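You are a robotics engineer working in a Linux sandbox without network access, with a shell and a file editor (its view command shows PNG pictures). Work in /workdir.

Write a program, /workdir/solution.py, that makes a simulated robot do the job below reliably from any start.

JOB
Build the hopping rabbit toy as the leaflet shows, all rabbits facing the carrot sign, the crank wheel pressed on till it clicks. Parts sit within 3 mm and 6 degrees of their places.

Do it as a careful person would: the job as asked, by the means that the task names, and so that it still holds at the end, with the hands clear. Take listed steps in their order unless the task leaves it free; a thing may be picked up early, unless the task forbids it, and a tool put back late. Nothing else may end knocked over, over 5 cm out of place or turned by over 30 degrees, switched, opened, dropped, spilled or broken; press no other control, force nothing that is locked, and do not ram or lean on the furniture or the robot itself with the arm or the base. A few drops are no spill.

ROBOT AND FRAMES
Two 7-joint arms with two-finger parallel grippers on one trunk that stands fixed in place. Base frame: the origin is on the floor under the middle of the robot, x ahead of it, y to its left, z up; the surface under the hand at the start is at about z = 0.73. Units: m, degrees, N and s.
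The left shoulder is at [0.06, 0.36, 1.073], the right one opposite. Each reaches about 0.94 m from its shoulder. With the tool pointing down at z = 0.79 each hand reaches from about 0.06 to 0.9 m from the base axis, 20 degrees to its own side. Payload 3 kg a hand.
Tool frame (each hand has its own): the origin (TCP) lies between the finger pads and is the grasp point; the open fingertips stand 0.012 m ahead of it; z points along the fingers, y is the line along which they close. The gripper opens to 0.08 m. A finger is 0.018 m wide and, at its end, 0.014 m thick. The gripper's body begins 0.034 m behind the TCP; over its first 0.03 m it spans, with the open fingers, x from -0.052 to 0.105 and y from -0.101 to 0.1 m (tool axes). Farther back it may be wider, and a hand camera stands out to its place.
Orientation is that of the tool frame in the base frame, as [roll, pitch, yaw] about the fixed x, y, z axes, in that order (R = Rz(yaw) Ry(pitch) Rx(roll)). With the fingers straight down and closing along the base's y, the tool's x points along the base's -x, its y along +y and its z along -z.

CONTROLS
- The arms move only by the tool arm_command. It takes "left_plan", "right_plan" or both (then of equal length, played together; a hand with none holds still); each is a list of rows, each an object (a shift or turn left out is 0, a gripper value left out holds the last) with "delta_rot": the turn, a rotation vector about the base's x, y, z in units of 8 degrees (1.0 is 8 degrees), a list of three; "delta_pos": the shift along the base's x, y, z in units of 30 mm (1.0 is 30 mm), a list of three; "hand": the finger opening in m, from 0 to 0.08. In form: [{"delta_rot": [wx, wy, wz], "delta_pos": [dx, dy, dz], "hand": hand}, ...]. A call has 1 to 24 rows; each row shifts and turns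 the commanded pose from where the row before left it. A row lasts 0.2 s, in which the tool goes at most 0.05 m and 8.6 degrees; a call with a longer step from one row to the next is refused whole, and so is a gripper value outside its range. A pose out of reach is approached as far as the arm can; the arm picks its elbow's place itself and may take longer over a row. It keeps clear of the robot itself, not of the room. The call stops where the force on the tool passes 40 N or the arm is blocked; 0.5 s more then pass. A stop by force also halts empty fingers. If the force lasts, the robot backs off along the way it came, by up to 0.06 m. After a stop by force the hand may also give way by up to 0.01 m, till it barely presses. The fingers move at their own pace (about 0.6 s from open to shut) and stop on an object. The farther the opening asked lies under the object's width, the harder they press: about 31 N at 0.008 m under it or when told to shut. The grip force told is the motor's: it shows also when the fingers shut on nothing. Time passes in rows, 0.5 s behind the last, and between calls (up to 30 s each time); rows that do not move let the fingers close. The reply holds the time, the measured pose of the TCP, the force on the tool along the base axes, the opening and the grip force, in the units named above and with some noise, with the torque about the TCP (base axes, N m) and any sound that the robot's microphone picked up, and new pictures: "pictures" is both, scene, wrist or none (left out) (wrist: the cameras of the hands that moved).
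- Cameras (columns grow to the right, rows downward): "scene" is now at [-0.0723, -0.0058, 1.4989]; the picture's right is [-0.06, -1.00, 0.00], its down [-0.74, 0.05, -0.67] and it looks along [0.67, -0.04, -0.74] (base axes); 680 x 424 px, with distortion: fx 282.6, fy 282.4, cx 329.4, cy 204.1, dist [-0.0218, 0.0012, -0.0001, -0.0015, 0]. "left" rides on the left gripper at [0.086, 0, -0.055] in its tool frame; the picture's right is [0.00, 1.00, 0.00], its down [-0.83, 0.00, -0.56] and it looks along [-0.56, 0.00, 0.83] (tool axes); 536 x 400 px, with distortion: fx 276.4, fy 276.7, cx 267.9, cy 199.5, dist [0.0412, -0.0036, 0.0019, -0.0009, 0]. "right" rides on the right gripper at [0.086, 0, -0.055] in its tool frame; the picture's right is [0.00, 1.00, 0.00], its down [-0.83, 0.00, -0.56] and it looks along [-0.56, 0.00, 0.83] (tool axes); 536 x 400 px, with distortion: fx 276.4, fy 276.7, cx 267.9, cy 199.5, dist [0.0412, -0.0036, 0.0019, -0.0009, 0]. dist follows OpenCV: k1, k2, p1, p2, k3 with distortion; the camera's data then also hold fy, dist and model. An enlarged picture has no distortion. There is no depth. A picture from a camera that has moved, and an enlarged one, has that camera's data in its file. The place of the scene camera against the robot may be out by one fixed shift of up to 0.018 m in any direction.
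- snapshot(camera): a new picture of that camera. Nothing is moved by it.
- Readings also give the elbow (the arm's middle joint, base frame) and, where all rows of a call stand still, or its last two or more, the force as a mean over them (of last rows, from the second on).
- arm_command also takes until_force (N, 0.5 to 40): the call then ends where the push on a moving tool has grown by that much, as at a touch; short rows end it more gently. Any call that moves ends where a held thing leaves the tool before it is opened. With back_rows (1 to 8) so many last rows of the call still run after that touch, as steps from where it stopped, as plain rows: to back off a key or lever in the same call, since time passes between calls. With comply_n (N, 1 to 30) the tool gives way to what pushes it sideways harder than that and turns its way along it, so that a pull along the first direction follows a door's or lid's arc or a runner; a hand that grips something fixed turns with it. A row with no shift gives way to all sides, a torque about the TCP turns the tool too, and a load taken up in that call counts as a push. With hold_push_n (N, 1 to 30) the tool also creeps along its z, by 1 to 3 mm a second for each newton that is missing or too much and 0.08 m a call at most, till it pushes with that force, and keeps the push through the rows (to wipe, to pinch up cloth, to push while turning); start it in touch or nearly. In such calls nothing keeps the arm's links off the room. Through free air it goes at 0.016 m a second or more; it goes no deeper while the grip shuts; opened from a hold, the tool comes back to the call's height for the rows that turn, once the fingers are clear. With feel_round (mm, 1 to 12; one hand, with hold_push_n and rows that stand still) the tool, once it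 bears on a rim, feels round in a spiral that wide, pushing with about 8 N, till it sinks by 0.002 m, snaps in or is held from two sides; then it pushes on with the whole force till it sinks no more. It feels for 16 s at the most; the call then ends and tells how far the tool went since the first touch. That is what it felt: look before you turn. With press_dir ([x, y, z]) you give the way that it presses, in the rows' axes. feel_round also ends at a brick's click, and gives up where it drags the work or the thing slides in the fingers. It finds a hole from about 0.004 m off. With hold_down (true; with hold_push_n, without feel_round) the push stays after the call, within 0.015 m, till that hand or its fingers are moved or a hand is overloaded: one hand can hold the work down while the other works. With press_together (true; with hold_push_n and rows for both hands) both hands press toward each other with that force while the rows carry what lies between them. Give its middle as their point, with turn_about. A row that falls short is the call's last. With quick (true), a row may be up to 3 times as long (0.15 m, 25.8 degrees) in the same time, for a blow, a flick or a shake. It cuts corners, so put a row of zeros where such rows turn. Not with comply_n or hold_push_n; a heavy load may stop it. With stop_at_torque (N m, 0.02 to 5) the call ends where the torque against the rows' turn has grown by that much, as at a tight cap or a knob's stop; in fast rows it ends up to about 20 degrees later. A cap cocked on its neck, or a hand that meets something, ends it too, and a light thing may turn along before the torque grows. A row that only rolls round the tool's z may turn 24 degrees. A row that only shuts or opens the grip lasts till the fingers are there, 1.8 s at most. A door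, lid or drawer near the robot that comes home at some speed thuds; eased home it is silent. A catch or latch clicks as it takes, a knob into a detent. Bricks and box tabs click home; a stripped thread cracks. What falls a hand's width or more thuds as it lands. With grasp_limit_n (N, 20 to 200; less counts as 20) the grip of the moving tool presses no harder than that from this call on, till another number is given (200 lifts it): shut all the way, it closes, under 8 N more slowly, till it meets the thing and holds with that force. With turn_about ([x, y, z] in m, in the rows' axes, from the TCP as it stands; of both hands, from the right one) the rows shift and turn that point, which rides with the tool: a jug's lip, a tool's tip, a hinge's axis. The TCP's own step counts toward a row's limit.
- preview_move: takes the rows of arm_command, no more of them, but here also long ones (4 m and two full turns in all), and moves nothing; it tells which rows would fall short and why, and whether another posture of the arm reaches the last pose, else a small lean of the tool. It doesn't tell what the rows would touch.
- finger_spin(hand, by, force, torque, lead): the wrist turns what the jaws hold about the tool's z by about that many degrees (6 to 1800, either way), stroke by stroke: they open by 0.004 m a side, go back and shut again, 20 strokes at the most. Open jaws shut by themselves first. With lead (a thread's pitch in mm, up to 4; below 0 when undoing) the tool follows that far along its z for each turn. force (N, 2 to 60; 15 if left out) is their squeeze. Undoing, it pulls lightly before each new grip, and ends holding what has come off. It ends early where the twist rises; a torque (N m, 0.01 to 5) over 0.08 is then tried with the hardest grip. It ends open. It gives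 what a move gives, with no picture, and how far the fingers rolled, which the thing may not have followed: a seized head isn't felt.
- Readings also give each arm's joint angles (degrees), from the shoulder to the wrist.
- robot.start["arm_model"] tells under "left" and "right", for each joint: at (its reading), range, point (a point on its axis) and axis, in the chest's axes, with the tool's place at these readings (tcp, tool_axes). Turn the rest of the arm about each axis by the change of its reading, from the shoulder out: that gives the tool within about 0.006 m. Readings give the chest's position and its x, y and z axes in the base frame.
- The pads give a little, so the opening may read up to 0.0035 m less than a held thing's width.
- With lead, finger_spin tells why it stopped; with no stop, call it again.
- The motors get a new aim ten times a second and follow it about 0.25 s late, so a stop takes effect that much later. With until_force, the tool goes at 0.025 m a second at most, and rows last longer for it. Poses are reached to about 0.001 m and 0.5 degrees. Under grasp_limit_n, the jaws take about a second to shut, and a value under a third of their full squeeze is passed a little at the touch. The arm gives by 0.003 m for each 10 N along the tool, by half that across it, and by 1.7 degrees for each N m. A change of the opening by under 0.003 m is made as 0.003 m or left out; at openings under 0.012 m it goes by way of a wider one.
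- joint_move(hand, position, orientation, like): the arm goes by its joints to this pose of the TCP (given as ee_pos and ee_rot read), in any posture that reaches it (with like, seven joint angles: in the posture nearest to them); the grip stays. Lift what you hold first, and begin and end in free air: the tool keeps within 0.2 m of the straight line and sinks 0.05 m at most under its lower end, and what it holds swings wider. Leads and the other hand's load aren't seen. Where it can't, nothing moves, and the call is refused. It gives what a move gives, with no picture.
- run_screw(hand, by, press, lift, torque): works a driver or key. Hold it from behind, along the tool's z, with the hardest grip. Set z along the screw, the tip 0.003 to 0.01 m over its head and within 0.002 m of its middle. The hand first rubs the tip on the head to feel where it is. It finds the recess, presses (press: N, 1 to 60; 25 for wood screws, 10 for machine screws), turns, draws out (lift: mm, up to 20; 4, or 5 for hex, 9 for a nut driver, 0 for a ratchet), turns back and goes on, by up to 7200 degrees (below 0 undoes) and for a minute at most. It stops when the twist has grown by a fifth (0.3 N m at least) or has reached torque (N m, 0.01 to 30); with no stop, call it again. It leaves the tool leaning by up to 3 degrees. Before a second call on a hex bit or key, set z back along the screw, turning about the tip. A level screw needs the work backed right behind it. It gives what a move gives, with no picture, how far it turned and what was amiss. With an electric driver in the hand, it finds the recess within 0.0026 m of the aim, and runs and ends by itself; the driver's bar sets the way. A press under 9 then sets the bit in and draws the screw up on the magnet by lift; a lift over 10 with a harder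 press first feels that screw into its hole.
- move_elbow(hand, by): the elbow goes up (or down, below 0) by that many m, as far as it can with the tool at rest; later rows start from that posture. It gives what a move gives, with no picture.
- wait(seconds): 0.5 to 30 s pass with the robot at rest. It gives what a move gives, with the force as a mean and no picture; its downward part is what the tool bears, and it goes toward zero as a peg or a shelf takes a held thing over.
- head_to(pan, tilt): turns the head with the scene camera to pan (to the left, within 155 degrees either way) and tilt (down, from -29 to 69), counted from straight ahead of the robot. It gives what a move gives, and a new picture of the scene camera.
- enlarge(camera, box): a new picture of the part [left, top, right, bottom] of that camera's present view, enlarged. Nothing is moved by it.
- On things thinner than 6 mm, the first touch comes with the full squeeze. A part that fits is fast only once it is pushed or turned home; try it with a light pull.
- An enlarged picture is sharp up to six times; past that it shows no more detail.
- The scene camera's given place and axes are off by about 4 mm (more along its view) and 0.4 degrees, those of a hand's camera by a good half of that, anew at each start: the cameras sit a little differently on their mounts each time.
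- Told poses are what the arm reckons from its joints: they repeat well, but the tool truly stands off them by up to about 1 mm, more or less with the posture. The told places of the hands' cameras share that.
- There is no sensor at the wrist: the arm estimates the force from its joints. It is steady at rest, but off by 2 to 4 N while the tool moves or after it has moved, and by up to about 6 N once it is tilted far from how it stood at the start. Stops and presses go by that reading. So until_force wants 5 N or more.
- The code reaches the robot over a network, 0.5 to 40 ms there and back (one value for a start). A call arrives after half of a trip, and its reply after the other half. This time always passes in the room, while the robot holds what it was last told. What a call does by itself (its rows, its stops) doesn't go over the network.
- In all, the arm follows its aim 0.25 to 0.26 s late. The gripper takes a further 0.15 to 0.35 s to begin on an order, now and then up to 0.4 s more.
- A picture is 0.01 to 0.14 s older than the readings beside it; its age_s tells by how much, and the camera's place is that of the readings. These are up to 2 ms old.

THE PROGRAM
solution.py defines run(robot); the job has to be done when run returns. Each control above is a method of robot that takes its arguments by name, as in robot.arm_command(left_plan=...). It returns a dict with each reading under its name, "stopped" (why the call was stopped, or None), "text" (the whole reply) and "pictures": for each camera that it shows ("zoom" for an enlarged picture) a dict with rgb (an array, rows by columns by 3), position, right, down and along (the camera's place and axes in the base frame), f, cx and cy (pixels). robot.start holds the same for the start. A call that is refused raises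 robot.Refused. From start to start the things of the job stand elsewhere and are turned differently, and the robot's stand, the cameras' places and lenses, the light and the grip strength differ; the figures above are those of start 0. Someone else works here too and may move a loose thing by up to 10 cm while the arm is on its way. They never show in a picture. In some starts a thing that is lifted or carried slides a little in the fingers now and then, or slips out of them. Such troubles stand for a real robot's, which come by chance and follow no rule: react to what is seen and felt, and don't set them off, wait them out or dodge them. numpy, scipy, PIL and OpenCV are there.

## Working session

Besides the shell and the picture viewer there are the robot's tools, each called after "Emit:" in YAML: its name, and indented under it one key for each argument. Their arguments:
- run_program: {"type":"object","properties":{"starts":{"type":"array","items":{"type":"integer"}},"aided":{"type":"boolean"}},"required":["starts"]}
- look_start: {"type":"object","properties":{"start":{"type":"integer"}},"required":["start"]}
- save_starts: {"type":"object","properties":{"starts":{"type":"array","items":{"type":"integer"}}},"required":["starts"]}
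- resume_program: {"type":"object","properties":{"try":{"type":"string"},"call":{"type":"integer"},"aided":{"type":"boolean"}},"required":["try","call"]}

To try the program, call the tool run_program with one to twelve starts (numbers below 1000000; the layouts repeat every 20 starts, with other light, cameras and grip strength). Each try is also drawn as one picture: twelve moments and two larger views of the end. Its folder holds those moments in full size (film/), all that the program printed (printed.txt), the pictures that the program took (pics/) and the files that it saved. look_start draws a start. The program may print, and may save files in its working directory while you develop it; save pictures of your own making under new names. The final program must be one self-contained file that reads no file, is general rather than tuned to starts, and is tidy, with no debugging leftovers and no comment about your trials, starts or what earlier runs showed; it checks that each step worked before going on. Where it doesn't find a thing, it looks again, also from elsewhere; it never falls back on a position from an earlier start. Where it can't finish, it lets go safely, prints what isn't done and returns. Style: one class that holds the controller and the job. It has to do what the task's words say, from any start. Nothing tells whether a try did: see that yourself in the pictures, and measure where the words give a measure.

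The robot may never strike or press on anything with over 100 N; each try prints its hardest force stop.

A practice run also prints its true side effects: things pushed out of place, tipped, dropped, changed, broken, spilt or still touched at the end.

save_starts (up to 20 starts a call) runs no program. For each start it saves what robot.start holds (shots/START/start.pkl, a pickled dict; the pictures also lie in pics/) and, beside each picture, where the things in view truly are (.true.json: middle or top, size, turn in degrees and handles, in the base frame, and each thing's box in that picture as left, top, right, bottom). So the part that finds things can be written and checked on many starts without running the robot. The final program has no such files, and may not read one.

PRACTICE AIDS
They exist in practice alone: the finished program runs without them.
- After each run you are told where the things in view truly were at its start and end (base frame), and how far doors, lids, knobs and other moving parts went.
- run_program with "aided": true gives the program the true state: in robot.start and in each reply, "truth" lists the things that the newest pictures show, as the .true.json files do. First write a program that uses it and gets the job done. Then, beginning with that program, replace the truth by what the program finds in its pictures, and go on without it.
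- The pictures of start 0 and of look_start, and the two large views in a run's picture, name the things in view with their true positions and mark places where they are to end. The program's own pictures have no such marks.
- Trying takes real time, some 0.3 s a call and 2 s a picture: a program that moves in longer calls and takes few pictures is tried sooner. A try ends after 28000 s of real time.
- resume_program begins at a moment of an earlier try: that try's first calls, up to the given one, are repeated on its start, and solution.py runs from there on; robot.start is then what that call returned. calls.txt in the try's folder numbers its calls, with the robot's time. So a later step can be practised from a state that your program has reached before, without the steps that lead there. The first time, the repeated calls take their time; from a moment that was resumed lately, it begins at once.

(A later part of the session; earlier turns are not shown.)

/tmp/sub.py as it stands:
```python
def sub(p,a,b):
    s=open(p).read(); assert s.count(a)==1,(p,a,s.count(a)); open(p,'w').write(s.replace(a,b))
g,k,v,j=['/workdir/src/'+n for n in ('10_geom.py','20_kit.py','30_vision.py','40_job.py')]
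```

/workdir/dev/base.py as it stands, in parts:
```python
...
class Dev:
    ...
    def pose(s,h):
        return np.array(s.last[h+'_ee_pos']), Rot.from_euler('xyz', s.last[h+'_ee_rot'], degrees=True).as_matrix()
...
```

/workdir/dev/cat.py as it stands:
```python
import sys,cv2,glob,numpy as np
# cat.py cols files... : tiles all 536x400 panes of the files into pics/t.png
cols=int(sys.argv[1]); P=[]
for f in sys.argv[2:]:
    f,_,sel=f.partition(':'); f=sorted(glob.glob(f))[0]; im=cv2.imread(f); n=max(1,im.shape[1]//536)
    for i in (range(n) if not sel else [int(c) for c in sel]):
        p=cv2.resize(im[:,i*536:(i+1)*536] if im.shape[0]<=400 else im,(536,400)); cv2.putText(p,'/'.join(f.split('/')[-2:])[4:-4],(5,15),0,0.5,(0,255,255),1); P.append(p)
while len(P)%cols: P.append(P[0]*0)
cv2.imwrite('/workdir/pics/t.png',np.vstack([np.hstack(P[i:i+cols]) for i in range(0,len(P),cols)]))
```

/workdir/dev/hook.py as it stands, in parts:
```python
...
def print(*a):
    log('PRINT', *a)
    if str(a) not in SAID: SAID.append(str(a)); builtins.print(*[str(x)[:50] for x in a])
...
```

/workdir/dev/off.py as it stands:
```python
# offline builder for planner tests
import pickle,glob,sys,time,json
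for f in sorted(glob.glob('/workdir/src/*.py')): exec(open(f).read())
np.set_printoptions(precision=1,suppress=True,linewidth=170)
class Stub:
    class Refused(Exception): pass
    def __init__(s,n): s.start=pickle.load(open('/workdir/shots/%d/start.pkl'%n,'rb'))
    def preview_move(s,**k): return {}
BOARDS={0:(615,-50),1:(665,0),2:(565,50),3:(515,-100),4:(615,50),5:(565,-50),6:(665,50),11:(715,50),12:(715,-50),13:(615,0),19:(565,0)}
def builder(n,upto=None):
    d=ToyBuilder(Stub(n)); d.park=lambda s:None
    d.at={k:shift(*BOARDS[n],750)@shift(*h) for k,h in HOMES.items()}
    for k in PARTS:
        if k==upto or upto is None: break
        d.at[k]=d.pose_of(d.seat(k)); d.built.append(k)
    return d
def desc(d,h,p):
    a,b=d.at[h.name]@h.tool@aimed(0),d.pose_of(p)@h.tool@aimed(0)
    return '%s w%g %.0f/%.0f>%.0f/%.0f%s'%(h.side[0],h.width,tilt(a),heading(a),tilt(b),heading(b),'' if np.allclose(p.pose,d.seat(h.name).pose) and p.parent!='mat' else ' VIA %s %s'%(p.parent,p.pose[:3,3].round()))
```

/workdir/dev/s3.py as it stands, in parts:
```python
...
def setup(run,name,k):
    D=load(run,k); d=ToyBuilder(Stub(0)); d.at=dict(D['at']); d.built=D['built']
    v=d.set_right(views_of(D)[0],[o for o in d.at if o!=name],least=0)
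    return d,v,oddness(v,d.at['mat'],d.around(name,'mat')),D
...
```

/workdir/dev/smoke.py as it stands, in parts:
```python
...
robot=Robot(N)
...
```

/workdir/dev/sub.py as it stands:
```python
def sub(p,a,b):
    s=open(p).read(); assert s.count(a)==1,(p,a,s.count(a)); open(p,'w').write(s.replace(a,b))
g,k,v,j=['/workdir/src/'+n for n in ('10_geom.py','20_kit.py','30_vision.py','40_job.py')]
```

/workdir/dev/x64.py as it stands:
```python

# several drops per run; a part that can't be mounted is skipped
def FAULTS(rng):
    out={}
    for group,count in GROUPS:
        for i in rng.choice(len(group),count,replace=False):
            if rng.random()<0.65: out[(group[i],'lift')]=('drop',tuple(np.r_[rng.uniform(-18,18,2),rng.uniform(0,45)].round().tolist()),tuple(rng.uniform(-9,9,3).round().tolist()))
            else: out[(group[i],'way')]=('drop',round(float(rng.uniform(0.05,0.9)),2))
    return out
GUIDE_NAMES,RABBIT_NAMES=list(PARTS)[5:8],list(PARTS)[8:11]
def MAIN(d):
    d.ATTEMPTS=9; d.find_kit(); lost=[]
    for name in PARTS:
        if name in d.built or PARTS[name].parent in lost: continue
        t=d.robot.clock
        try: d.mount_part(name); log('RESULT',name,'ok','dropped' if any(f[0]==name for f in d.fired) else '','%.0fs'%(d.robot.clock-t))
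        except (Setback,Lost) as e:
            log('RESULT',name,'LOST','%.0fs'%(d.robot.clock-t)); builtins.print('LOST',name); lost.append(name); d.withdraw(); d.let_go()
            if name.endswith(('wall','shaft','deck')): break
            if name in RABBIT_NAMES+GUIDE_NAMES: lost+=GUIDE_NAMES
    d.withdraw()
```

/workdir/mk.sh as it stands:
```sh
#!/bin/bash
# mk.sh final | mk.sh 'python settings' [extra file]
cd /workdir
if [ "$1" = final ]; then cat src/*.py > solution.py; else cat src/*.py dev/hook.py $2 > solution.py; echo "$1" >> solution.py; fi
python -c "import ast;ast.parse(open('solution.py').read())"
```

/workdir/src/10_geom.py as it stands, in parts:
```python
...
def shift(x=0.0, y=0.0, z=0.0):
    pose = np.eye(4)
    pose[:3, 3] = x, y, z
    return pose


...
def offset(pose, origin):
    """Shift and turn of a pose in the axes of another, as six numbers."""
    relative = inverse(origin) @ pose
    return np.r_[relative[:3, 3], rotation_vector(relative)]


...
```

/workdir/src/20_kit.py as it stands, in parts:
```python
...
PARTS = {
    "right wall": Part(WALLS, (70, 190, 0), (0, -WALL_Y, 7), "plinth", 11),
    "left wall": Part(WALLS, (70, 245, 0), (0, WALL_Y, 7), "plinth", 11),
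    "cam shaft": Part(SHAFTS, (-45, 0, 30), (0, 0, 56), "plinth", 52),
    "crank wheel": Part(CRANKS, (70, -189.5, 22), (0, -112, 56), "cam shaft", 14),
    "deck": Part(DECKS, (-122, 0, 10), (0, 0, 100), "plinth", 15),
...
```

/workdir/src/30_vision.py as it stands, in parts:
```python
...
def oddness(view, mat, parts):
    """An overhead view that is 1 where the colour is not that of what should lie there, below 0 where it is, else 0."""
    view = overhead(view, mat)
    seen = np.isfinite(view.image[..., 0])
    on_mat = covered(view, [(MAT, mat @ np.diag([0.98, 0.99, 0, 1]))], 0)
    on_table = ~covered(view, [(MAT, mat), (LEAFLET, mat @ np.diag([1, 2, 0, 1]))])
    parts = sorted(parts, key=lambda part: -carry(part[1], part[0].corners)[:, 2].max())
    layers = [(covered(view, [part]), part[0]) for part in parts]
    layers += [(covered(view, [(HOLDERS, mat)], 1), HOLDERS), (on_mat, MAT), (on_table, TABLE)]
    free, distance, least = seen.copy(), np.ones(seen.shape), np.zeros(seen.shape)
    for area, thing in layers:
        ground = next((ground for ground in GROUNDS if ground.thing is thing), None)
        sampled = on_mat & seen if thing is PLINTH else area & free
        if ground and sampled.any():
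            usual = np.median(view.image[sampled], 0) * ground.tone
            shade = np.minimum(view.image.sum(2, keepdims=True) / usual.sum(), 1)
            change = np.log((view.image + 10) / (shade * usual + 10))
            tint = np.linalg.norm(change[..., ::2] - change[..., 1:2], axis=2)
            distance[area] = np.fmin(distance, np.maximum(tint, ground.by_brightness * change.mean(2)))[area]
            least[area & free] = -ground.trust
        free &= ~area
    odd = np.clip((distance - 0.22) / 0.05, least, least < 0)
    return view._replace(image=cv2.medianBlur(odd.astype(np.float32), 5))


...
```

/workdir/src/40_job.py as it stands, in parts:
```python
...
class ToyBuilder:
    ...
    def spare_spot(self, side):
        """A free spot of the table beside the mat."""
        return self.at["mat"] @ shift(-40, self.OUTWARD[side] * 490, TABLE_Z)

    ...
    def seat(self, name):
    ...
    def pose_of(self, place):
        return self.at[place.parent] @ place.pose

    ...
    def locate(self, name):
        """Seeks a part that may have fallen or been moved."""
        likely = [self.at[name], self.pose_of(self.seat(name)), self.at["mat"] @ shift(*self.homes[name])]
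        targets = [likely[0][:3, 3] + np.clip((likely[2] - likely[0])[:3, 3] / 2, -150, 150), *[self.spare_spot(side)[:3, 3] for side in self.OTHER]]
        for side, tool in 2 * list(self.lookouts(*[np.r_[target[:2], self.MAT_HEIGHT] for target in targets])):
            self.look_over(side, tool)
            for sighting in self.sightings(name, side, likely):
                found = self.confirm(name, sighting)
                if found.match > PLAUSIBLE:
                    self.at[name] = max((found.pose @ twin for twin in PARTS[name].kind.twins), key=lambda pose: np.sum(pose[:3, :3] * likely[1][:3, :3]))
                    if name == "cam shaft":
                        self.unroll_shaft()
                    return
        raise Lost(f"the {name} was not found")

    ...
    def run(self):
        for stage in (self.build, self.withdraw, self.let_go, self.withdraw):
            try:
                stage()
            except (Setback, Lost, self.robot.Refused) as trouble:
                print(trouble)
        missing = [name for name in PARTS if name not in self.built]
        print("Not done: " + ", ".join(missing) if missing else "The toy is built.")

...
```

View /workdir/pics/t.png

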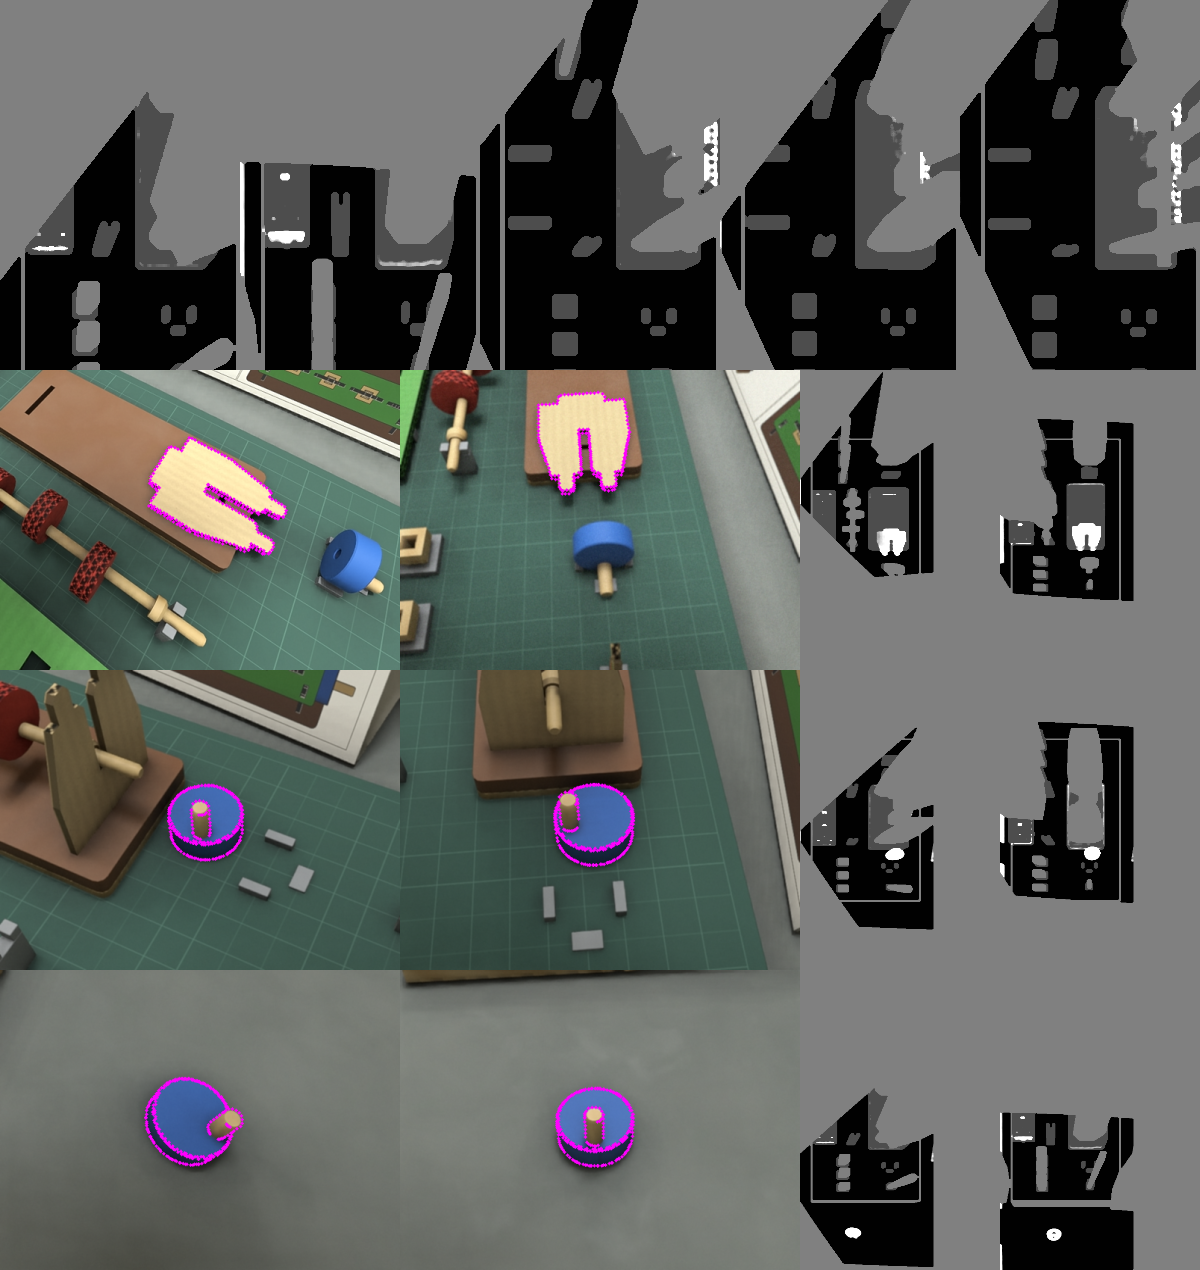

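```bash
cd /workdir; python - <<'E'
exec(open('/workdir/dev/sub.py').read())
sub(v,'''            tint = np.linalg.norm(change[..., ::2] - change[..., 1:2], axis=2)
''','''            tint = np.linalg.norm((change[..., ::2] - change[..., 1:2]) * np.sqrt(shade), axis=2)
''')
E
cat > /tmp/a.py <<'E'
exec(open('/workdir/dev/s3.py').read())
P=[]
for run,name,k in [('046_start203','crank wheel',76),('046_start203','crank wheel',85),('046_start203','right guide',136),('046_start203','carrot sign',199),('046_start203','carrot sign',229)]:
    d,v,o,D=setup(run,name,k); P.append(np.dstack([(o.image*127+128).astype('u1')]*3)[250:620,:240])
cv2.imwrite('/workdir/pics/u.png',np.hstack(P))
E
timeout 100 python /tmp/a.py; cp dev/founds.pkl dev/founds_old.pkl; (OMP_NUM_THREADS=1 timeout 550 python dev/s2.py '6[012]:*' > /tmp/s2a.txt 2>&1; cp pics/t.png pics/t1.png) & (sleep 5; OMP_NUM_THREADS=1 timeout 550 python dev/s2.py '6[345]:*' > /tmp/s2b.txt 2>&1; cp pics/t.png pics/t2.png); wait; cat /tmp/s2a.txt; echo; cat /tmp/s2b.txt
```

```text
60:1 guide spot 0/1 ev 0.46 miss 1 4+3s | 60:2 sign spot 0/1 ev 0.66 miss 1 3+2s | 60:3 wall spot 0/1 ev 0.56 miss 0 3+3s | 60:5 rabbit spot 0/1 ev 0.53 miss 0 4+3s | 60:6 wheel spot 0/2 ev 0.71 miss 1 3+4s | 60:7 deck spot 0/1 ev 0.67 miss 1 4+3s | 60:8 shaft spot 0/1 ev 0.50 miss 0 3+3s | 61:0 rabbit spot 0/1 ev 0.54 miss 1 4+4s | 61:1 guide spot 0/1 ev 0.51 miss 1 4+3s | 61:2 sign spot 0/3 ev 0.59 miss 2 3+2s | 61:3 wall spot 0/1 ev 0.48 miss 1 3+3s | 61:4 guide spot 0/1 ev 0.44 miss 1 4+3s | 61:5 rabbit spot 0/1 ev 0.68 miss 1 4+4s | 61:6 wheel spot 0/2 ev 0.67 miss 1 4+3s | 61:7 deck spot 0/1 ev 0.50 miss 0 4+4s | 61:8 shaft spot 0/1 ev 0.53 miss 1 4+4s | 62:1 guide spot 0/1 ev 0.67 miss 2 4+3s | 62:2 sign spot 0/1 ev 0.68 miss 1 5+2s | 62:3 wall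 spot 0/1 ev 0.63 miss 1 4+4s | 62:4 guide spot 0/1 ev 0.66 miss 2 4+3s | 62:6 wheel spot 0/2 ev 0.62 miss 2 4+4s | 62:7 deck spot 0/1 ev 0.68 miss 2 4+4s | 62:8 shaft spot 0/1 ev 0.56 miss 1 4+4s | 
63:0 rabbit spot 0/1 ev 0.68 miss 2 4+3s | 63:1 guide spot 0/1 ev 0.67 miss 1 4+3s | 63:2 sign spot 0/1 ev 0.75 miss 1 4+2s | 63:3 wall spot 0/1 ev 0.52 miss 2 3+3s | 63:4 guide spot 0/1 ev 0.63 miss 1 3+2s | 63:6 wheel spot 0/2 ev 0.60 miss 1 3+4s | 63:7 deck spot 0/1 ev 0.68 miss 1 4+4s | 63:8 shaft spot 0/1 ev 0.52 miss 1 3+5s | 64:1 guide spot 0/1 ev 0.62 miss 1 4+3s | 64:2 sign spot 0/1 ev 0.60 miss 2 4+2s | 64:3 wall spot 0/1 ev 0.53 miss 2 4+3s | 64:4 guide spot 0/1 ev 0.65 miss 2 4+2s | 64:5 rabbit spot 0/1 ev 0.62 miss 1 3+2s | 64:6 wheel spot 0/2 ev 0.71 miss 2 4+4s | 64:7 deck spot 0/1 ev 0.58 miss 1 4+3s | 64:8 shaft spot 0/1 ev 0.50 miss 2 4+3s | 65:0 rabbit spot 0/1 ev 0.65 miss 2 3+2s | 65:1 guide spot 0/1 ev 0.50 miss 3 4+2s | 65:2 sign spot 0/1 ev 0.64 miss 3 4+3s | 65:3 wall spot 0/1 ev 0.58 miss 1 3+4s | 65:4 guide spot 0/1 ev 0.60 miss 3 4+3s | 65:5 rabbit spot 0/1 ev 0.70 miss 1 4+3s | 65:6 wheel spot 0/3 ev 0.47 miss 2 4+3s | 65:7 deck spot 0/2 ev 0.62 miss 2 4+4s | 65:8 shaft spot 0/2 ev 0.58 miss 2 3+3s | 
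```

View /workdir/pics/u.png

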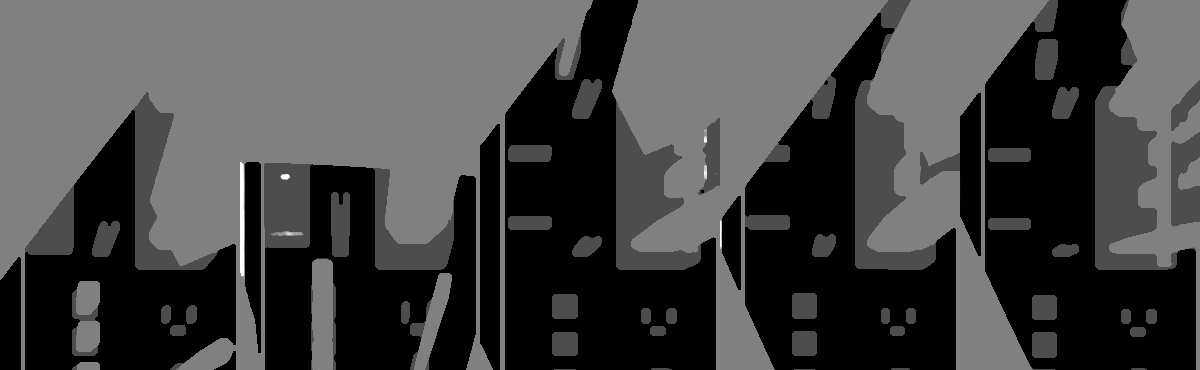

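```bash
cd /workdir; python - <<'E'
exec(open('/workdir/dev/sub.py').read())
sub(j,'''            except (Setback, Lost, self.robot.Refused) as trouble:
                print(trouble)
        missing''','''            except Exception as trouble:
                print(trouble)
        missing''')
sub(j,'''        likely = [self.at[name], self.pose_of(self.seat(name)), self.at["mat"] @ shift(*self.homes[name])]
        targets = [likely[0][:3, 3] + np.clip((likely[2] - likely[0])[:3, 3] / 2, -150, 150), *[self.spare_spot(side)[:3, 3] for side in self.OTHER]]
''','''        likely = last, seat, home = self.at[name], self.pose_of(self.seat(name)), self.at["mat"] @ shift(*self.homes[name])
        targets = [last[:3, 3] + np.clip((home - last)[:3, 3] / 2, -150, 150)]
        targets += [self.spare_spot(side)[:3, 3] for side in self.OTHER]
''')
sub(j,'''                    self.at[name] = max((found.pose @ twin for twin in PARTS[name].kind.twins), key=lambda pose: np.sum(pose[:3, :3] * likely[1][:3, :3]))
''','''                    poses = [found.pose @ twin for twin in PARTS[name].kind.twins]
                    self.at[name] = min(poses, key=lambda pose: np.linalg.norm(offset(pose, seat)[3:]))
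''')
E
sed -i 's/d.ATTEMPTS=9/d.ATTEMPTS=11/' dev/x64.py
./mk.sh "GROUPS=[(GUIDE_NAMES,0)]" dev/x64.py; timeout 200 python dev/smoke.py 12 q 2>&1 | tail -5
./mk.sh "GROUPS=[(GUIDE_NAMES,2),(RABBIT_NAMES,1),(['carrot sign'],1),(['crank wheel'],1),(['left wall','right wall'],1),(['deck'],1)]" dev/x64.py
```

```text
built 13 calls 407 clock 385.2
```

Emit:
run_program:
  starts: [213,218]
  aided: true

```text
start 213: the program ran to its end; ended at 929 s after 724 calls; force stops 1, the hardest at 64 N; side effects: hop white on the floor; picture: runs/047_start213/film.png
truly, at the start (base frame, m): end wall middle [0.685, 0.19, 0.804], turned -90.0 degrees; end wall middle [0.685, 0.245, 0.804], turned -90.0 degrees; cam shaft middle [0.57, -0.007, 0.779], turned -146.0 degrees; grass deck middle [0.493, 0.0, 0.765], turned -90.0 degrees; guide block middle [0.545, -0.185, 0.763], turned -90.0 degrees; white hopping rabbit middle [0.545, 0.17, 0.807], turned -90.0 degrees; guide block middle [0.545, -0.24, 0.763], turned -90.0 degrees; pink hopping rabbit middle [0.545, 0.242, 0.807], turned -90.0 degrees; guide block middle [0.545, -0.295, 0.763], turned -90.0 degrees; yellow hopping rabbit middle [0.545, 0.314, 0.807], turned -90.0 degrees; carrot sign middle [0.685, -0.29, 0.787], turned -90.0 degrees; crank wheel middle [0.685, -0.209, 0.772], turned 163.0 degrees; toy plinth middle [0.675, 0.0, 0.759], turned -90.0 degrees; cam toy board middle [0.615, 0.0, 0.757], turned -90.0 degrees; cam toy leaflet middle [0.921, 0.001, 0.863], turned -88.0 degrees
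truly, at the end (base frame, m): end wall middle [0.672, -0.097, 0.811], turned -90.0 degrees; end wall middle [0.673, 0.103, 0.811], turned -90.0 degrees; cam shaft middle [0.673, -0.004, 0.804], turned 7.0 degrees; grass deck middle [0.673, 0.002, 0.855], turned -90.0 degrees; guide block middle [0.673, 0.068, 0.859], turned 180.0 degrees; white hopping rabbit middle [0.472, 0.815, 0.004], turned -139.0 degrees; guide block middle [0.673, 0.014, 0.859], turned -91.0 degrees; pink hopping rabbit middle [0.672, 0.014, 0.885], turned -91.0 degrees; guide block middle [0.673, -0.04, 0.859], turned 180.0 degrees; yellow hopping rabbit middle [0.673, -0.04, 0.885], turned -90.0 degrees; carrot sign middle [0.673, -0.08, 0.884], turned -90.0 degrees; crank wheel middle [0.673, -0.129, 0.806], turned 180.0 degrees
the left wall slipped out of the fingers; trying a
the crank wheel slipped out of the fingers; trying
the deck slipped out of the fingers; trying again
the left guide slipped out of the fingers; trying 
the right guide slipped out of the fingers; trying
the white rabbit slipped out of the fingers; tryin
LOST white rabbit
the carrot sign slipped out of the fingers; trying
built 12 calls 724 clock 929.5

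start 218: the program ran to its end; ended at 1390 s after 823 calls; force stops 0; side effects: none; picture: runs/047_start218/film.png
truly, at the start (base frame, m): end wall middle [0.635, 0.14, 0.804], turned -90.0 degrees; end wall middle [0.635, 0.195, 0.804], turned -90.0 degrees; cam shaft middle [0.52, -0.057, 0.779], turned -146.0 degrees; grass deck middle [0.443, -0.05, 0.765], turned -90.0 degrees; guide block middle [0.495, -0.235, 0.763], turned -90.0 degrees; white hopping rabbit middle [0.495, 0.12, 0.807], turned -90.0 degrees; guide block middle [0.495, -0.29, 0.763], turned -90.0 degrees; pink hopping rabbit middle [0.495, 0.192, 0.807], turned -90.0 degrees; guide block middle [0.495, -0.345, 0.763], turned -90.0 degrees; yellow hopping rabbit middle [0.495, 0.264, 0.807], turned -90.0 degrees; carrot sign middle [0.635, -0.34, 0.787], turned -90.0 degrees; crank wheel middle [0.635, -0.259, 0.772], turned 163.0 degrees; toy plinth middle [0.625, -0.05, 0.759], turned -90.0 degrees; cam toy board middle [0.565, -0.05, 0.757], turned -90.0 degrees; cam toy leaflet middle [0.857, -0.127, 0.863], turned -90.0 degrees
truly, at the end (base frame, m): end wall middle [0.625, -0.15, 0.811], turned -90.0 degrees; end wall middle [0.625, 0.05, 0.811], turned -90.0 degrees; cam shaft middle [0.625, -0.057, 0.804], turned 170.0 degrees; grass deck middle [0.626, -0.049, 0.855], turned -90.0 degrees; guide block middle [0.537, -0.172, 0.763], turned 30.0 degrees; white hopping rabbit middle [0.495, 0.12, 0.807], turned -90.0 degrees; guide block middle [0.626, -0.037, 0.859], turned -90.0 degrees; pink hopping rabbit middle [0.495, 0.192, 0.807], turned -90.0 degrees; guide block middle [0.626, -0.091, 0.859], turned -90.0 degrees; yellow hopping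 rabbit middle [0.495, 0.264, 0.807], turned -90.0 degrees; carrot sign middle [0.626, -0.131, 0.884], turned -90.0 degrees; crank wheel middle [0.625, -0.181, 0.806], turned 0.0 degrees
the right wall slipped out of the fingers; trying 
the crank wheel slipped out of the fingers; trying
the deck slipped out of the fingers; trying again
the left guide slipped out of the fingers; trying 
no hand can take the left guide from where it was;
LOST left guide
the middle guide slipped out of the fingers; tryin
the middle guide does not sit right; trying again
the carrot sign slipped out of the fingers; trying
built 9 calls 823 clock 1390.1
```

```bash
cd /workdir; for r in 047_start213 047_start218; do dev/lg $r 170 | grep -E 'FAULT |RESULT|PLAN|PUSH|PRINT|CONFIRM|SIGHT|!!' | grep -v 'RESULT.* ok [0-9]' | head -75; echo; done
```

```text
 PLAN right wall left w 5 tcp [-17. 0. 82.7] lean/yaw 0 0 -> 0 0 to plinth [0. -100. 7.] 0.1s
 PLAN left wall left w 5 tcp [-17. 0. 82.7] lean/yaw 0 0 -> 0 -0 to plinth [0. 100. 7.] 0.2s
FAULT ('left wall', 'way') ('drop', 0.48) 3 8
PRINT the left wall slipped out of the fingers; trying again
 SIGHT v019 left wall left 8.7s [81. 167. -0.]
 CONFIRM v025 left wall 15.0s match 0.56 [66.75 217.62 16.56 1.1 123.55 -129.9] true [-1.1 -0.9 1.6]
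 PLAN left wall left w 46 tcp [-0. 12.8 103.1] lean/yaw 42 -90 -> 45 -90 to plinth [0. 100. 7.] 11.0s
RESULT left wall ok dropped 79s
 PLAN cam shaft left w 8 tcp [0. 39. 3.7] lean/yaw 0 -90 -> 0 -90 to plinth [0. 0. 56.] 0.1s
 PLAN crank wheel right w 43 tcp [0. -12. -1.9] lean/yaw 15 -90 -> 15 -90 to cam shaft [0. -112. 0.] 0.1s
FAULT ('crank wheel', 'lift') ('drop', (-10.0, 15.0, 24.0), (0.0, -0.0, 9.0))
PRINT the crank wheel slipped out of the fingers; trying again
 SIGHT v049 crank wheel right 9.9s [99. -142. -0.] [-201. -53. -20.] [-201. -55. -20.]
 CONFIRM v057 crank wheel 18.0s match 0.67 [89.48 -147.14 0.34 -75.65 57.57 -57.73] true [-1.7 -0.5 0.7]
 PLAN crank wheel right w 43 tcp [2.2 -21.6 0.6] lean/yaw 38 -59 -> 38 15 to mat [-40. -490. -20.] 21.1s
 PLAN crank wheel right w 43 tcp [-0. -21.4 2.9] lean/yaw 53 88 -> 37 90 to mat [-40. -490. 2.] 28.3s
 PLAN crank wheel right w 43 tcp [0. -12. -1.9] lean/yaw 16 -90 -> 15 -90 to cam shaft [0. -112. 0.] 0.1s
 !! call 243 arm_command None snap []
RESULT crank wheel ok dropped 191s
 PLAN deck left w 58 tcp [0. 22. 8.7] lean/yaw 0 -90 -> 0 -90 to plinth [0. 0. 100.] 0.1s
FAULT ('deck', 'lift') ('drop', (12.0, 18.0, 40.0), (4.0, -6.0, -5.0))
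PRINT the deck slipped out of the fingers; trying again
 SIGHT v076 deck left 8.3s [-100. 3. -0.]
 CONFIRM v082 deck 16.4s match 0.66 [-107.77 16.62 10.39 0.02 -1.58 5.2] true [-1. -0.7 0.6]
 PLAN deck right w 58 tcp [0. -22. 8.7] lean/yaw 0 95 -> 0 90 to plinth [0. 0. 100.] 0.1s
RESULT deck ok dropped 112s
 PLAN left guide right w 22 tcp [0. 0. 27.7] lean/yaw 0 -0 -> 0 -0 to deck [0. 66. -4.] 0.9s
FAULT ('left guide', 'lift') ('drop', (-10.0, -11.0, 15.0), (0.0, -3.0, 1.0))
PRINT the left guide slipped out of the fingers; trying again
 SIGHT v105 left guide right 10.0s [-71. -199. 7.] [87. 77. 110.] [207. 16. 32.]
 CONFIRM v113 left guide 16.3s match 0.52 [-79.14 -194.59 8.16 0.32 -0.62 179.99] true [-1.4 -1.2 0.8]
 PLAN left guide right w 22 tcp [0. 0. 27.7] lean/yaw 0 90 -> 0 -0 to deck [0. 66. -4.] 0.8s
RESULT left guide ok dropped 81s
 PLAN middle guide right w 22 tcp [0. 0. 27.7] lean/yaw 0 -0 -> 0 -0 to deck [0. 12. -4.] 0.8s
 PLAN right guide right w 22 tcp [0. 0. 27.7] lean/yaw 0 -0 -> 0 -0 to deck [0. -42. -4.] 0.8s
FAULT ('right guide', 'lift') ('drop', (-12.0, -12.0, 12.0), (2.0, 3.0, 2.0))
PRINT the right guide slipped out of the fingers; trying again
 SIGHT v129 right guide right 11.6s [-88. -334. -0.] [207. 1. 32.] [51. -45. 79.]
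 CONFIRM v137 right guide 15.1s match 0.66 [-83.29 -321.92 6.81 28.98 -71.38 37.63] true [-3.7 -2.8 2.]
 PLAN right guide right w 22 tcp [11.6 0. 32.1] lean/yaw 53 44 -> 23 -0 to deck [0. -42. -4.] 22.0s
RESULT right guide ok dropped 82s
 PLAN yellow rabbit left w 5 tcp [-0. -1. 88.1] lean/yaw 15 -90 -> 15 -90 to right guide [0. 0. -16.] 0.2s
 PLAN pink rabbit left w 5 tcp [-0. -1. 88.1] lean/yaw 15 -90 -> 15 -90 to middle guide [0. 0. -18.] 0.2s
 PLAN white rabbit left w 5 tcp [-0. -1. 88.1] lean/yaw 15 -90 -> 15 -90 to left guide [0. 0. -27.] 0.2s
FAULT ('white rabbit', 'lift') ('drop', (-3.0, 2.0, 3.0), (-9.0, 7.0, 2.0))
PRINT the white rabbit slipped out of the fingers; trying again
 SIGHT v167 white rabbit left 7.6s [-108. 158. -0.] [82. 112. 110.]
 CONFIRM v173 white rabbit 15.1s match 0.67 [-48.84 187.41 47.82 12.51 -113.66 20.73] true [-0.4 -5.1 2.3]
 PLAN white rabbit left w 41.5 tcp [6.7 3. 66.7] lean/yaw 25 20 -> 0 -0 to mat [-40. 490. -16.] 14.5s
 PLAN white rabbit left w 16.7 tcp [12.6 -5.4 107.9] lean/yaw 30 -0 -> 60 -0 to mat [-70. 170. 0.] 10.9s
 !! call 630 arm_command stopped in row 2 (left hand): the force on the tool passed its limit at 64 N (the readings are from after the stop); the commanded pose is now th
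PRINT the white rabbit slipped out of the fingers; trying again
 SIGHT v181 white rabbit left 6.0s
 SIGHT v185 white rabbit left 3.9s
 SIGHT v188 white rabbit right 1.1s
 SIGHT v189 white rabbit left 4.4s
RESULT white rabbit LOST 126s
 PLAN carrot sign right w 5 tcp [-0. -1.8 50.2] lean/yaw 30 90 -> 30 90 to deck [0. -82. -3.] 0.2s
FAULT ('carrot sign', 'way') ('drop', 0.34) 4 14
PRINT the carrot sign slipped out of the fingers; trying again
 SIGHT v195 carrot sign right 8.5s [70. -291. 38.]* [102. -295. -0.] [236. 23. -20.]
 CONFIRM v202 carrot sign 14.7s match 0.55 [69.96 -291.21 0.32 -0.03 0.32 -178.7] true [-1.1 -0.5 -0.]
 PLAN carrot sign right w 5 tcp [-0. -1.8 50.2] lean/yaw 30 91 -> 30 90 to deck [0. -82. -3.] 0.3s
RESULT carrot sign ok dropped 67s

 PLAN right wall left w 5 tcp [-17. 0. 82.7] lean/yaw 0 0 -> 0 0 to plinth [0. -100. 7.] 0.2s
FAULT ('right wall', 'way') ('drop', 0.55) 5 11
PRINT the right wall slipped out of the fingers; trying again
 SIGHT v009 right wall left 7.9s [69. 9. 17.]
 CONFIRM v015 right wall 15.8s match 0.64 [64.47 50.73 20.85 90.13 -1.81 -0.28] true [0.1 0. 1.]
 PLAN right wall right w 46 tcp [0. 12.6 101.8] lean/yaw 30 89 -> 60 90 to plinth [0. -100. 7.] 12.7s
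RESULT right wall ok dropped 102s
 PLAN left wall left w 5 tcp [-17. 0. 82.7] lean/yaw 0 0 -> 0 0 to plinth [0. 100. 7.] 0.2s
 PLAN cam shaft left w 8 tcp [0. 39. 3.7] lean/yaw 0 -90 -> 0 -90 to plinth [0. 0. 56.] 0.1s
 PLAN crank wheel right w 43 tcp [0. -12. -1.9] lean/yaw 15 -90 -> 15 -90 to cam shaft [0. -112. 0.] 0.1s
FAULT ('crank wheel', 'lift') ('drop', (14.0, 12.0, 26.0), (-2.0, 6.0, -0.0))
PRINT the crank wheel slipped out of the fingers; trying again
 SIGHT v047 crank wheel right 10.8s [90. -140. -0.] [-201. -52. -20.] [-201. -53. -20.]
 CONFIRM v055 crank wheel 17.1s match 0.67 [80.35 -147.3 0.29 -89.38 -8.91 8.27] true [-0.1 0. 0.8]
 PLAN crank wheel right w 43 tcp [-0.2 -20. -0.9] lean/yaw 15 86 -> 15 75 to mat [-40. -490. -20.] 26.4s
 PLAN crank wheel right w 43 tcp [0. -21.6 2.3] lean/yaw 37 -88 -> 52 -90 to mat [-40. -490. 2.] 26.8s
 PLAN crank wheel right w 43 tcp [0. -12. -1.9] lean/yaw 15 -90 -> 15 -90 to cam shaft [0. -112. 0.] 0.1s
 !! call 262 arm_command None snap []
RESULT crank wheel ok dropped 189s
 PLAN deck left w 58 tcp [0. 22. 8.7] lean/yaw 0 -90 -> 0 -90 to plinth [0. 0. 100.] 0.1s
FAULT ('deck', 'way') ('drop', 0.16) 1 11
PRINT the deck slipped out of the fingers; trying again
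 SIGHT v074 deck left 7.2s [61. -2. 165.]* [-122. 0. 15.]* [-117. -18. -0.]
 CONFIRM v080 deck 22.8s match 0.19 [-111.2 -23.98 252.87 -64.47 76.4 118.01] true [7.5 -20.1 239.]
 CONFIRM v082 deck 23.4s match 0.68 [-121.57 0.2 10.66 -0.03 -1.52 -0.01] true [-1.6 -0.3 0.8]
 PLAN deck left w 58 tcp [0. 22. 8.7] lean/yaw 0 -90 -> 0 -90 to plinth [0. 0. 100.] 0.1s
RESULT deck ok dropped 107s
 PLAN left guide right w 22 tcp [0. 0. 27.7] lean/yaw 0 0 -> 0 0 to deck [0. 66. -4.] 1.0s
FAULT ('left guide', 'lift') ('drop', (11.0, 17.0, 42.0), (-9.0, -2.0, 4.0))
PRINT the left guide slipped out of the fingers; trying again
 SIGHT v096 left guide right 11.9s [-21. -121. -0.] [208. 95. 33.] [208. -49. 33.]
 CONFIRM v104 left guide 15.8s match 0.63 [-28.64 -122.28 26.23 173.07 46.58 0.09] true [-1.2 0.3 0.1]
 PUSH left guide [0. 0. 0.] 17s
PRINT no hand can take the left guide from where it was; trying again
 SIGHT v106 left guide right 11.1s [-31. -124. 16.]* [-19. -116. -0.] [86. -113. 110.] [206. -67. 30.]
 CONFIRM v114 left guide 14.2s match 0.55 [-29.02 -122.69 26.6 89.55 155.62 0.83] true [-1. -0.4 0.5]
 PUSH left guide [0. 0. 0.] 23s
PRINT no hand can take the left guide from where it was; trying again
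 SIGHT v116 left guide right 11.1s [-31. -124. 17.]* [-19. -116. -0.] [211. 102. 42.] [86. -112. 110.]
 CONFIRM v124 left guide 15.2s match 0.56 [-29.2 -122.78 26.77 89.63 155.05 0.79] true [-1.4 -0.4 0.7]
 PUSH left guide [0. 0. 0.] 34s
PRINT no hand can take the left guide from where it was; trying again
 SIGHT v126 left guide right 10.1s [-31. -124. 17.]* [-19. -116. -0.] [211. 96. 41.] [86. -113. 110.]
 CONFIRM v134 left guide 15.8s match 0.56 [-29.13 -122.7 26.63 173.62 46.23 0.87] true [-1.4 -0.6 0.6]
 PUSH left guide [0. 0. 0.] 27s
PRINT no hand can take the left guide from where it was; trying again
 SIGHT v136 left guide right 9.8s [-31. -124. 17.]* [-19. -116. -0.] [211. 99. 42.] [87. -112. 110.]
 CONFIRM v144 left guide 15.2s match 0.56 [-28.94 -122.79 26.53 89.91 155.43 0.34] true [-0.8 -0.4 0.4]
 PUSH left guide [0. 0. 0.] 25s
PRINT no hand can take the left guide from where it was; trying again
 SIGHT v146 left guide right 9.3s [-31. -124. 17.]* [-19. -116. -0.] [211. 99. 42.] [87. -113. 110.]
 CONFIRM v154 left guide 12.5s match 0.56 [-29.17 -122.8 26.72 89.79 155.23 0.65] true [-1.4 -0.5 0.5]
 PUSH left guide [0. 0. 0.] 24s
PRINT no hand can take the left guide from where it was; trying again
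 SIGHT v156 left guide right 9.8s [-31. -124. 17.]* [-19. -116. -0.] [87. -112. 110.] [211. 92. 41.]
 CONFIRM v164 left guide 14.3s match 0.55 [-29.07 -122.75 26.75 90.4 154.76 0.13] true [-1.2 -0.4 0.6]
 PUSH left guide [0. 0. 0.] 20s
PRINT no hand can take the left guide from where it was; trying again
 SIGHT v166 left guide right 8.9s [-31. -124. 17.]* [-18. -116. -0.] [211. 100. 42.] [86. -112. 110.]
 CONFIRM v174 left guide 12.0s match 0.57 [-29.13 -122.76 26.77 89.88 155.16 0.6] true [-1. -0.3 0.6]
 PUSH left guide [0. 0. 0.] 26s
PRINT no hand can take the left guide from where it was; trying again
 SIGHT v176 left guide right 9.8s [-31. -124. 17.]* [-19. -116. -0.] [87. -112. 110.] [89. -3. 110.]
 CONFIRM v184 left guide 14.4s match 0.55 [-29.14 -122.69 26.84 -46.44 173.29 -0.31] true [-1.6 -0.3 0.7]
 PUSH left guide [0. 0. 0.] 24s
PRINT no hand can take the left guide from where it was; trying again
 SIGHT v186 left guide right 9.3s [-31. -124. 17.]* [-19. -116. -0.] [211. 96. 41.] [86. -113. 110.]
 CONFIRM v194 left guide 13.5s match 0.56 [-29.08 -122.83 26.73 -173.47 -46.85 -0.78] true [-1.3 -0.4 0.5]
 PUSH left guide [0. 0. 0.] 20s
PRINT no hand can take the left guide from where it was; trying again
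RESULT left guide LOST 521s
 PLAN middle guide right w 22 tcp [0. 0. 27.7] lean/yaw 0 0 -> 0 -0 to deck [0. 12. -4.] 0.6s
FAULT ('middle guide', 'lift') ('drop', (17.0, 10.0, 9.0), (-3.0, -6.0, 1.0))
PRINT the middle guide slipped out of the fingers; trying again
 SIGHT v198 middle guide right 12.1s [-19. -228. -0.] [207. 90. 34.] [86. -113. 110.]
```

```bash
cd /workdir; dev/lg 047_start213 190 | sed -n '/CONFIRM v173/,/RECOVER white/p' | head -40; dev/lg 047_start218 170 | sed -n '/SIGHT v198/,$p' | grep -E 'FAULT |RESULT|PLAN|PUSH|PRINT|CONFIRM|!!|check'; ls runs/047_start213 | grep -E '^m17[3-9]|^m180' | tr '\n' ' '; ls runs/047_start21[38] | grep state | tr '\n' ' '; python dev/cat.py 3 'runs/047_start213/m178_*' 'runs/047_start213/m179_*'  'runs/047_start218/m104_confi*'
```

```text
 CONFIRM v173 white rabbit 15.1s match 0.67 [-48.84 187.41 47.82 12.51 -113.66 20.73] true [-0.4 -5.1 2.3]
 move c600 t772 l err [0. 0.1 0.6] F [0.1, -0.1, -0.6] gap 80.0 at [620. 490. 1101.] q [20 4 -34 110 3 67 -15]
 preview every row is in reach
 PLAN white rabbit left w 41.5 tcp [6.7 3. 66.7] lean/yaw 25 20 -> 0 -0 to mat [-40. 490. -16.] 14.5s
 move c602 t782 l err [0.3 0.8 0.4] F [1.9, -1.4, -1.1] gap 50.8 at [503. 174. 822.] q [101 46 -60 140 104 19 -26]
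 v174 c604 pick white rabbit +0 moved [-1.41 -0.4 0.78 0.16 -0.01 -0.55] match 0.85 true [-0.3 -5.9 0.8]
 move c605 t786 l err [0.2 0.3 0.6] F [2.2, 1.0, 0.1] gap 50.8 at [505. 166. 776.] q [97 54 -54 136 112 21 -29]
 v175 c607 pick white rabbit +0 moved [-0.66 -0.41 -0.36 -0.03 0.17 -0.12] match 0.80 true [0.3 -6.1 0.5]
 move c608 t788 l err [0.1 1.1 0.1] F [2.2, -1.2, -0.3] gap 39.8 at [505. 167. 776.] q [96 54 -54 136 112 20 -28]
 move c609 t789 l err [-0.4 0.9 -0.1] F [3.3, -0.1, -2.2] gap 39.8 seat [-107.38 120.63 8.73 13.47 -113.51 21.02] q [99 48 -58 138 105 19 -25]
 move c610 t793 l err [-0.1 -0.2 0.1] F [0.4, -1.0, -0.4] gap 39.8 seat [-99.68 421.36 -45.84 0. -89.97 0.25] q [52 47 -60 136 72 42 -64]
 v176 c611 measure_held white rabbit +0 moved [-0.09 0.84 -0.47 0.41 -0.31 -0.37] match 0.64 true [0.2 -1.4 0.1]
 move c612 t796 l err [-0.1 0.8 0.3] F [0.6, -0.7, 0.0] gap 39.8 seat [-99.79 422.15 -75.57 -0.01 -89.98 0.12] q [48 50 -55 134 76 41 -67]
 move c613 t798 l err [-0.4 0.7 0.9] F [0.1, -0.6, 1.2] gap 39.8 seat [-100.09 422.04 -84.67 -0.01 -89.98 0.12] q [46 51 -53 133 77 40 -68]
 move c614 t799 l err [-0.5 0.7 1.] F [0.8, -1.6, -1.0] gap 50.8 at [507. 493. 743.] q [46 51 -53 133 77 40 -68]
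 move c615 t801 l err [-0.1 -0.5 -0.2] F [1.0, -1.0, -0.9] gap 50.8 at [507. 493. 783.] q [51 47 -60 136 71 42 -64]
 v177 c617 check white rabbit +0 moved [-0.9 0.35 1.79 0.09 0.01 -0.08] match 0.84 true [-0.5 -0.7 0.7]
 move c618 t804 l err [0.7 -0.3 0.2] F [0.1, -1.2, 0.0] gap 50.8 at [621. 489. 1100.] q [63 38 -92 107 39 78 -39]
 move c619 t806 l err [0.6 -0.2 0.1] F [0.0, -1.2, 0.0] gap 50.8 at [621. 489. 1100.] q [63 38 -92 107 39 78 -39]
UNWIND left 40 [63. 38. -92. 107. 39. 78. -39.] [-10. 4. -3. 110. 0. 67. -14.]
 preview every row is in reach
 PLAN white rabbit left w 16.7 tcp [12.6 -5.4 107.9] lean/yaw 30 -0 -> 60 -0 to mat [-70. 170. 0.] 10.9s
 move c623 t817 l err [-0.3 0.3 0.5] F [2.5, -1.9, -1.5] gap 25.8 at [467. 485. 792.] q [10 19 -21 144 139 16 -145]
 v178 c625 pick white rabbit +0 moved [0.34 1.07 1.92 -0.04 -0.15 -0.13] match 0.81 true [-0.2 -0.4 0.5]
 move c626 t820 l err [0.1 -0.1 0.] F [3.0, -2.4, -1.0] gap 25.8 at [465. 486. 747.] q [11 28 -22 142 144 23 -148]
 v179 c628 pick white rabbit +0 moved [0.04 -0.02 -0.26 0.05 -0.16 0.05] match 0.80 true [0.1 -0.5 0.5]
 move c629 t822 l err [0.2 0. 0.] F [2.4, -2.1, 0.1] gap 14.6 at [465. 486. 747.] q [11 28 -22 142 143 23 -148]
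 !! call 630 arm_command stopped in row 2 (left hand): the force on the tool passed its limit at 64 N (the readings are from after the stop); the commanded pose is now the measured one thud,
 move c631 t824 l err [0. 0. 0.] F [3.2, -1.2, -1.1] gap 0.0 at [465. 486. 748.] q [11 28 -22 142 143 23 -148]
PRINT the white rabbit slipped out of the fingers; trying again
== RECOVER white rabbit 1 call 631
 CONFIRM v206 middle guide 13.8s match 0.59 [-38.63 -233.39 7.32 -69.06 36.68 -47.15] true [1.2 2.7 2.]
 PLAN middle guide left w 22 tcp [-9.8 0. 20.8] lean/yaw 7 34 -> 8 0 to mat [-40. 490. -9.] 20.5s
 v210 c626 check middle guide +0 moved [-0.13 -0.04 0.15 -0.06 0.39 -0.24] match 0.81 true [-0.8 0.1 0.6]
 PLAN middle guide left w 22 tcp [-10.4 0. 28.9] lean/yaw 53 0 -> 38 0 to deck [0. 12. -4.] 17.6s
 v222 c671 check middle guide +0 moved [-2.91 -0.12 -0.65 0.28 0.68 0.47] match 0.98 true [-0.8 0.4 -0.2]
PRINT the middle guide does not sit right; trying again
 CONFIRM v232 middle guide 16.1s match 0.35 [59.24 7.68 98.41 -0.04 -0.15 -0.35] true [-2.6 -4.1 2.]
 CONFIRM v234 middle guide 16.6s match 0.35 [59.18 7.73 98.41 -0.15 -0.29 -0.5] true [-2.7 -4. 2.]
 CONFIRM v236 middle guide 17.6s match 0.23 [52.55 -0.17 122.52 -116.64 -28.96 -61.96] true [0. -0.5 6.2]
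 CONFIRM v238 middle guide 16.7s match 0.04 [98.42 -116.01 80.5 -54.16 55.23 154.3] true [28. -117.8 -18.8]
 CONFIRM v240 middle guide 22.3s match 0.21 [68.64 -9.47 120.92 -78.8 40.34 76.47] true [0.5 -8. 14.8]
 CONFIRM v252 middle guide 18.8s match 0.61 [60.94 12.35 96.21 0.62 -0.91 -89.7] true [-1.2 0.6 -0.2]
RESULT middle guide ok dropped 265s
 PLAN right guide right w 22 tcp [0. 0. 27.7] lean/yaw 0 0 -> 0 0 to deck [0. -42. -4.] 0.6s
 v258 c762 check right guide +0 moved [0.18 -0.08 0.3 -0.06 0.07 0.03] match 0.93 true [-1. -0.2 0.5]
RESULT right guide ok 38s
 PLAN carrot sign right w 5 tcp [-0. -1.8 50.2] lean/yaw 30 90 -> 30 90 to deck [0. -82. -3.] 0.2s
FAULT ('carrot sign', 'lift') ('drop', (6.0, -4.0, 33.0), (-0.0, -6.0, -1.0))
PRINT the carrot sign slipped out of the fingers; trying again
 CONFIRM v269 carrot sign 12.1s match 0.65 [76.63 -299.16 20.28 102.91 0.09 0.9] true [0.6 1.1 -3.4]
 PLAN carrot sign right w 5 tcp [0. 8. 44.7] lean/yaw 43 91 -> 60 90 to deck [0. -82. -3.] 28.3s
 v275 c822 check carrot sign +0 moved [-0.3 0.5 0.23 0.4 0.14 -0.11] match 0.90 true [-0.1 -0.5 0.4]
RESULT carrot sign ok dropped 80s
m173_confi_white_rabbit.jpg m174_pick_white_rabbit.jpg m175_pick_white_rabbit.jpg m176__held_white_rabbit.jpg m177_check_white_rabbit.jpg m178_pick_white_rabbit.jpg m179_pick_white_rabbit.jpg m180_urvey_mat.jpg m180_urvey_plinth.jpg state_11.pkl state_119.pkl state_141.pkl state_154.pkl state_254.pkl state_266.pkl state_344.pkl state_356.pkl state_405.pkl state_428.pkl state_440.pkl state_45.pkl state_494.pkl state_535.pkl state_55.pkl state_569.pkl state_582.pkl state_631.pkl state_660.pkl state_669.pkl state_11.pkl state_137.pkl state_159.pkl state_172.pkl state_21.pkl state_273.pkl state_285.pkl state_333.pkl state_346.pkl state_370.pkl state_392.pkl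 state_414.pkl state_436.pkl state_458.pkl state_480.pkl state_502.pkl state_527.pkl state_549.pkl state_571.pkl state_583.pkl state_671.pkl state_738.pkl state_762.pkl state_774.pkl state_85.pkl 
```

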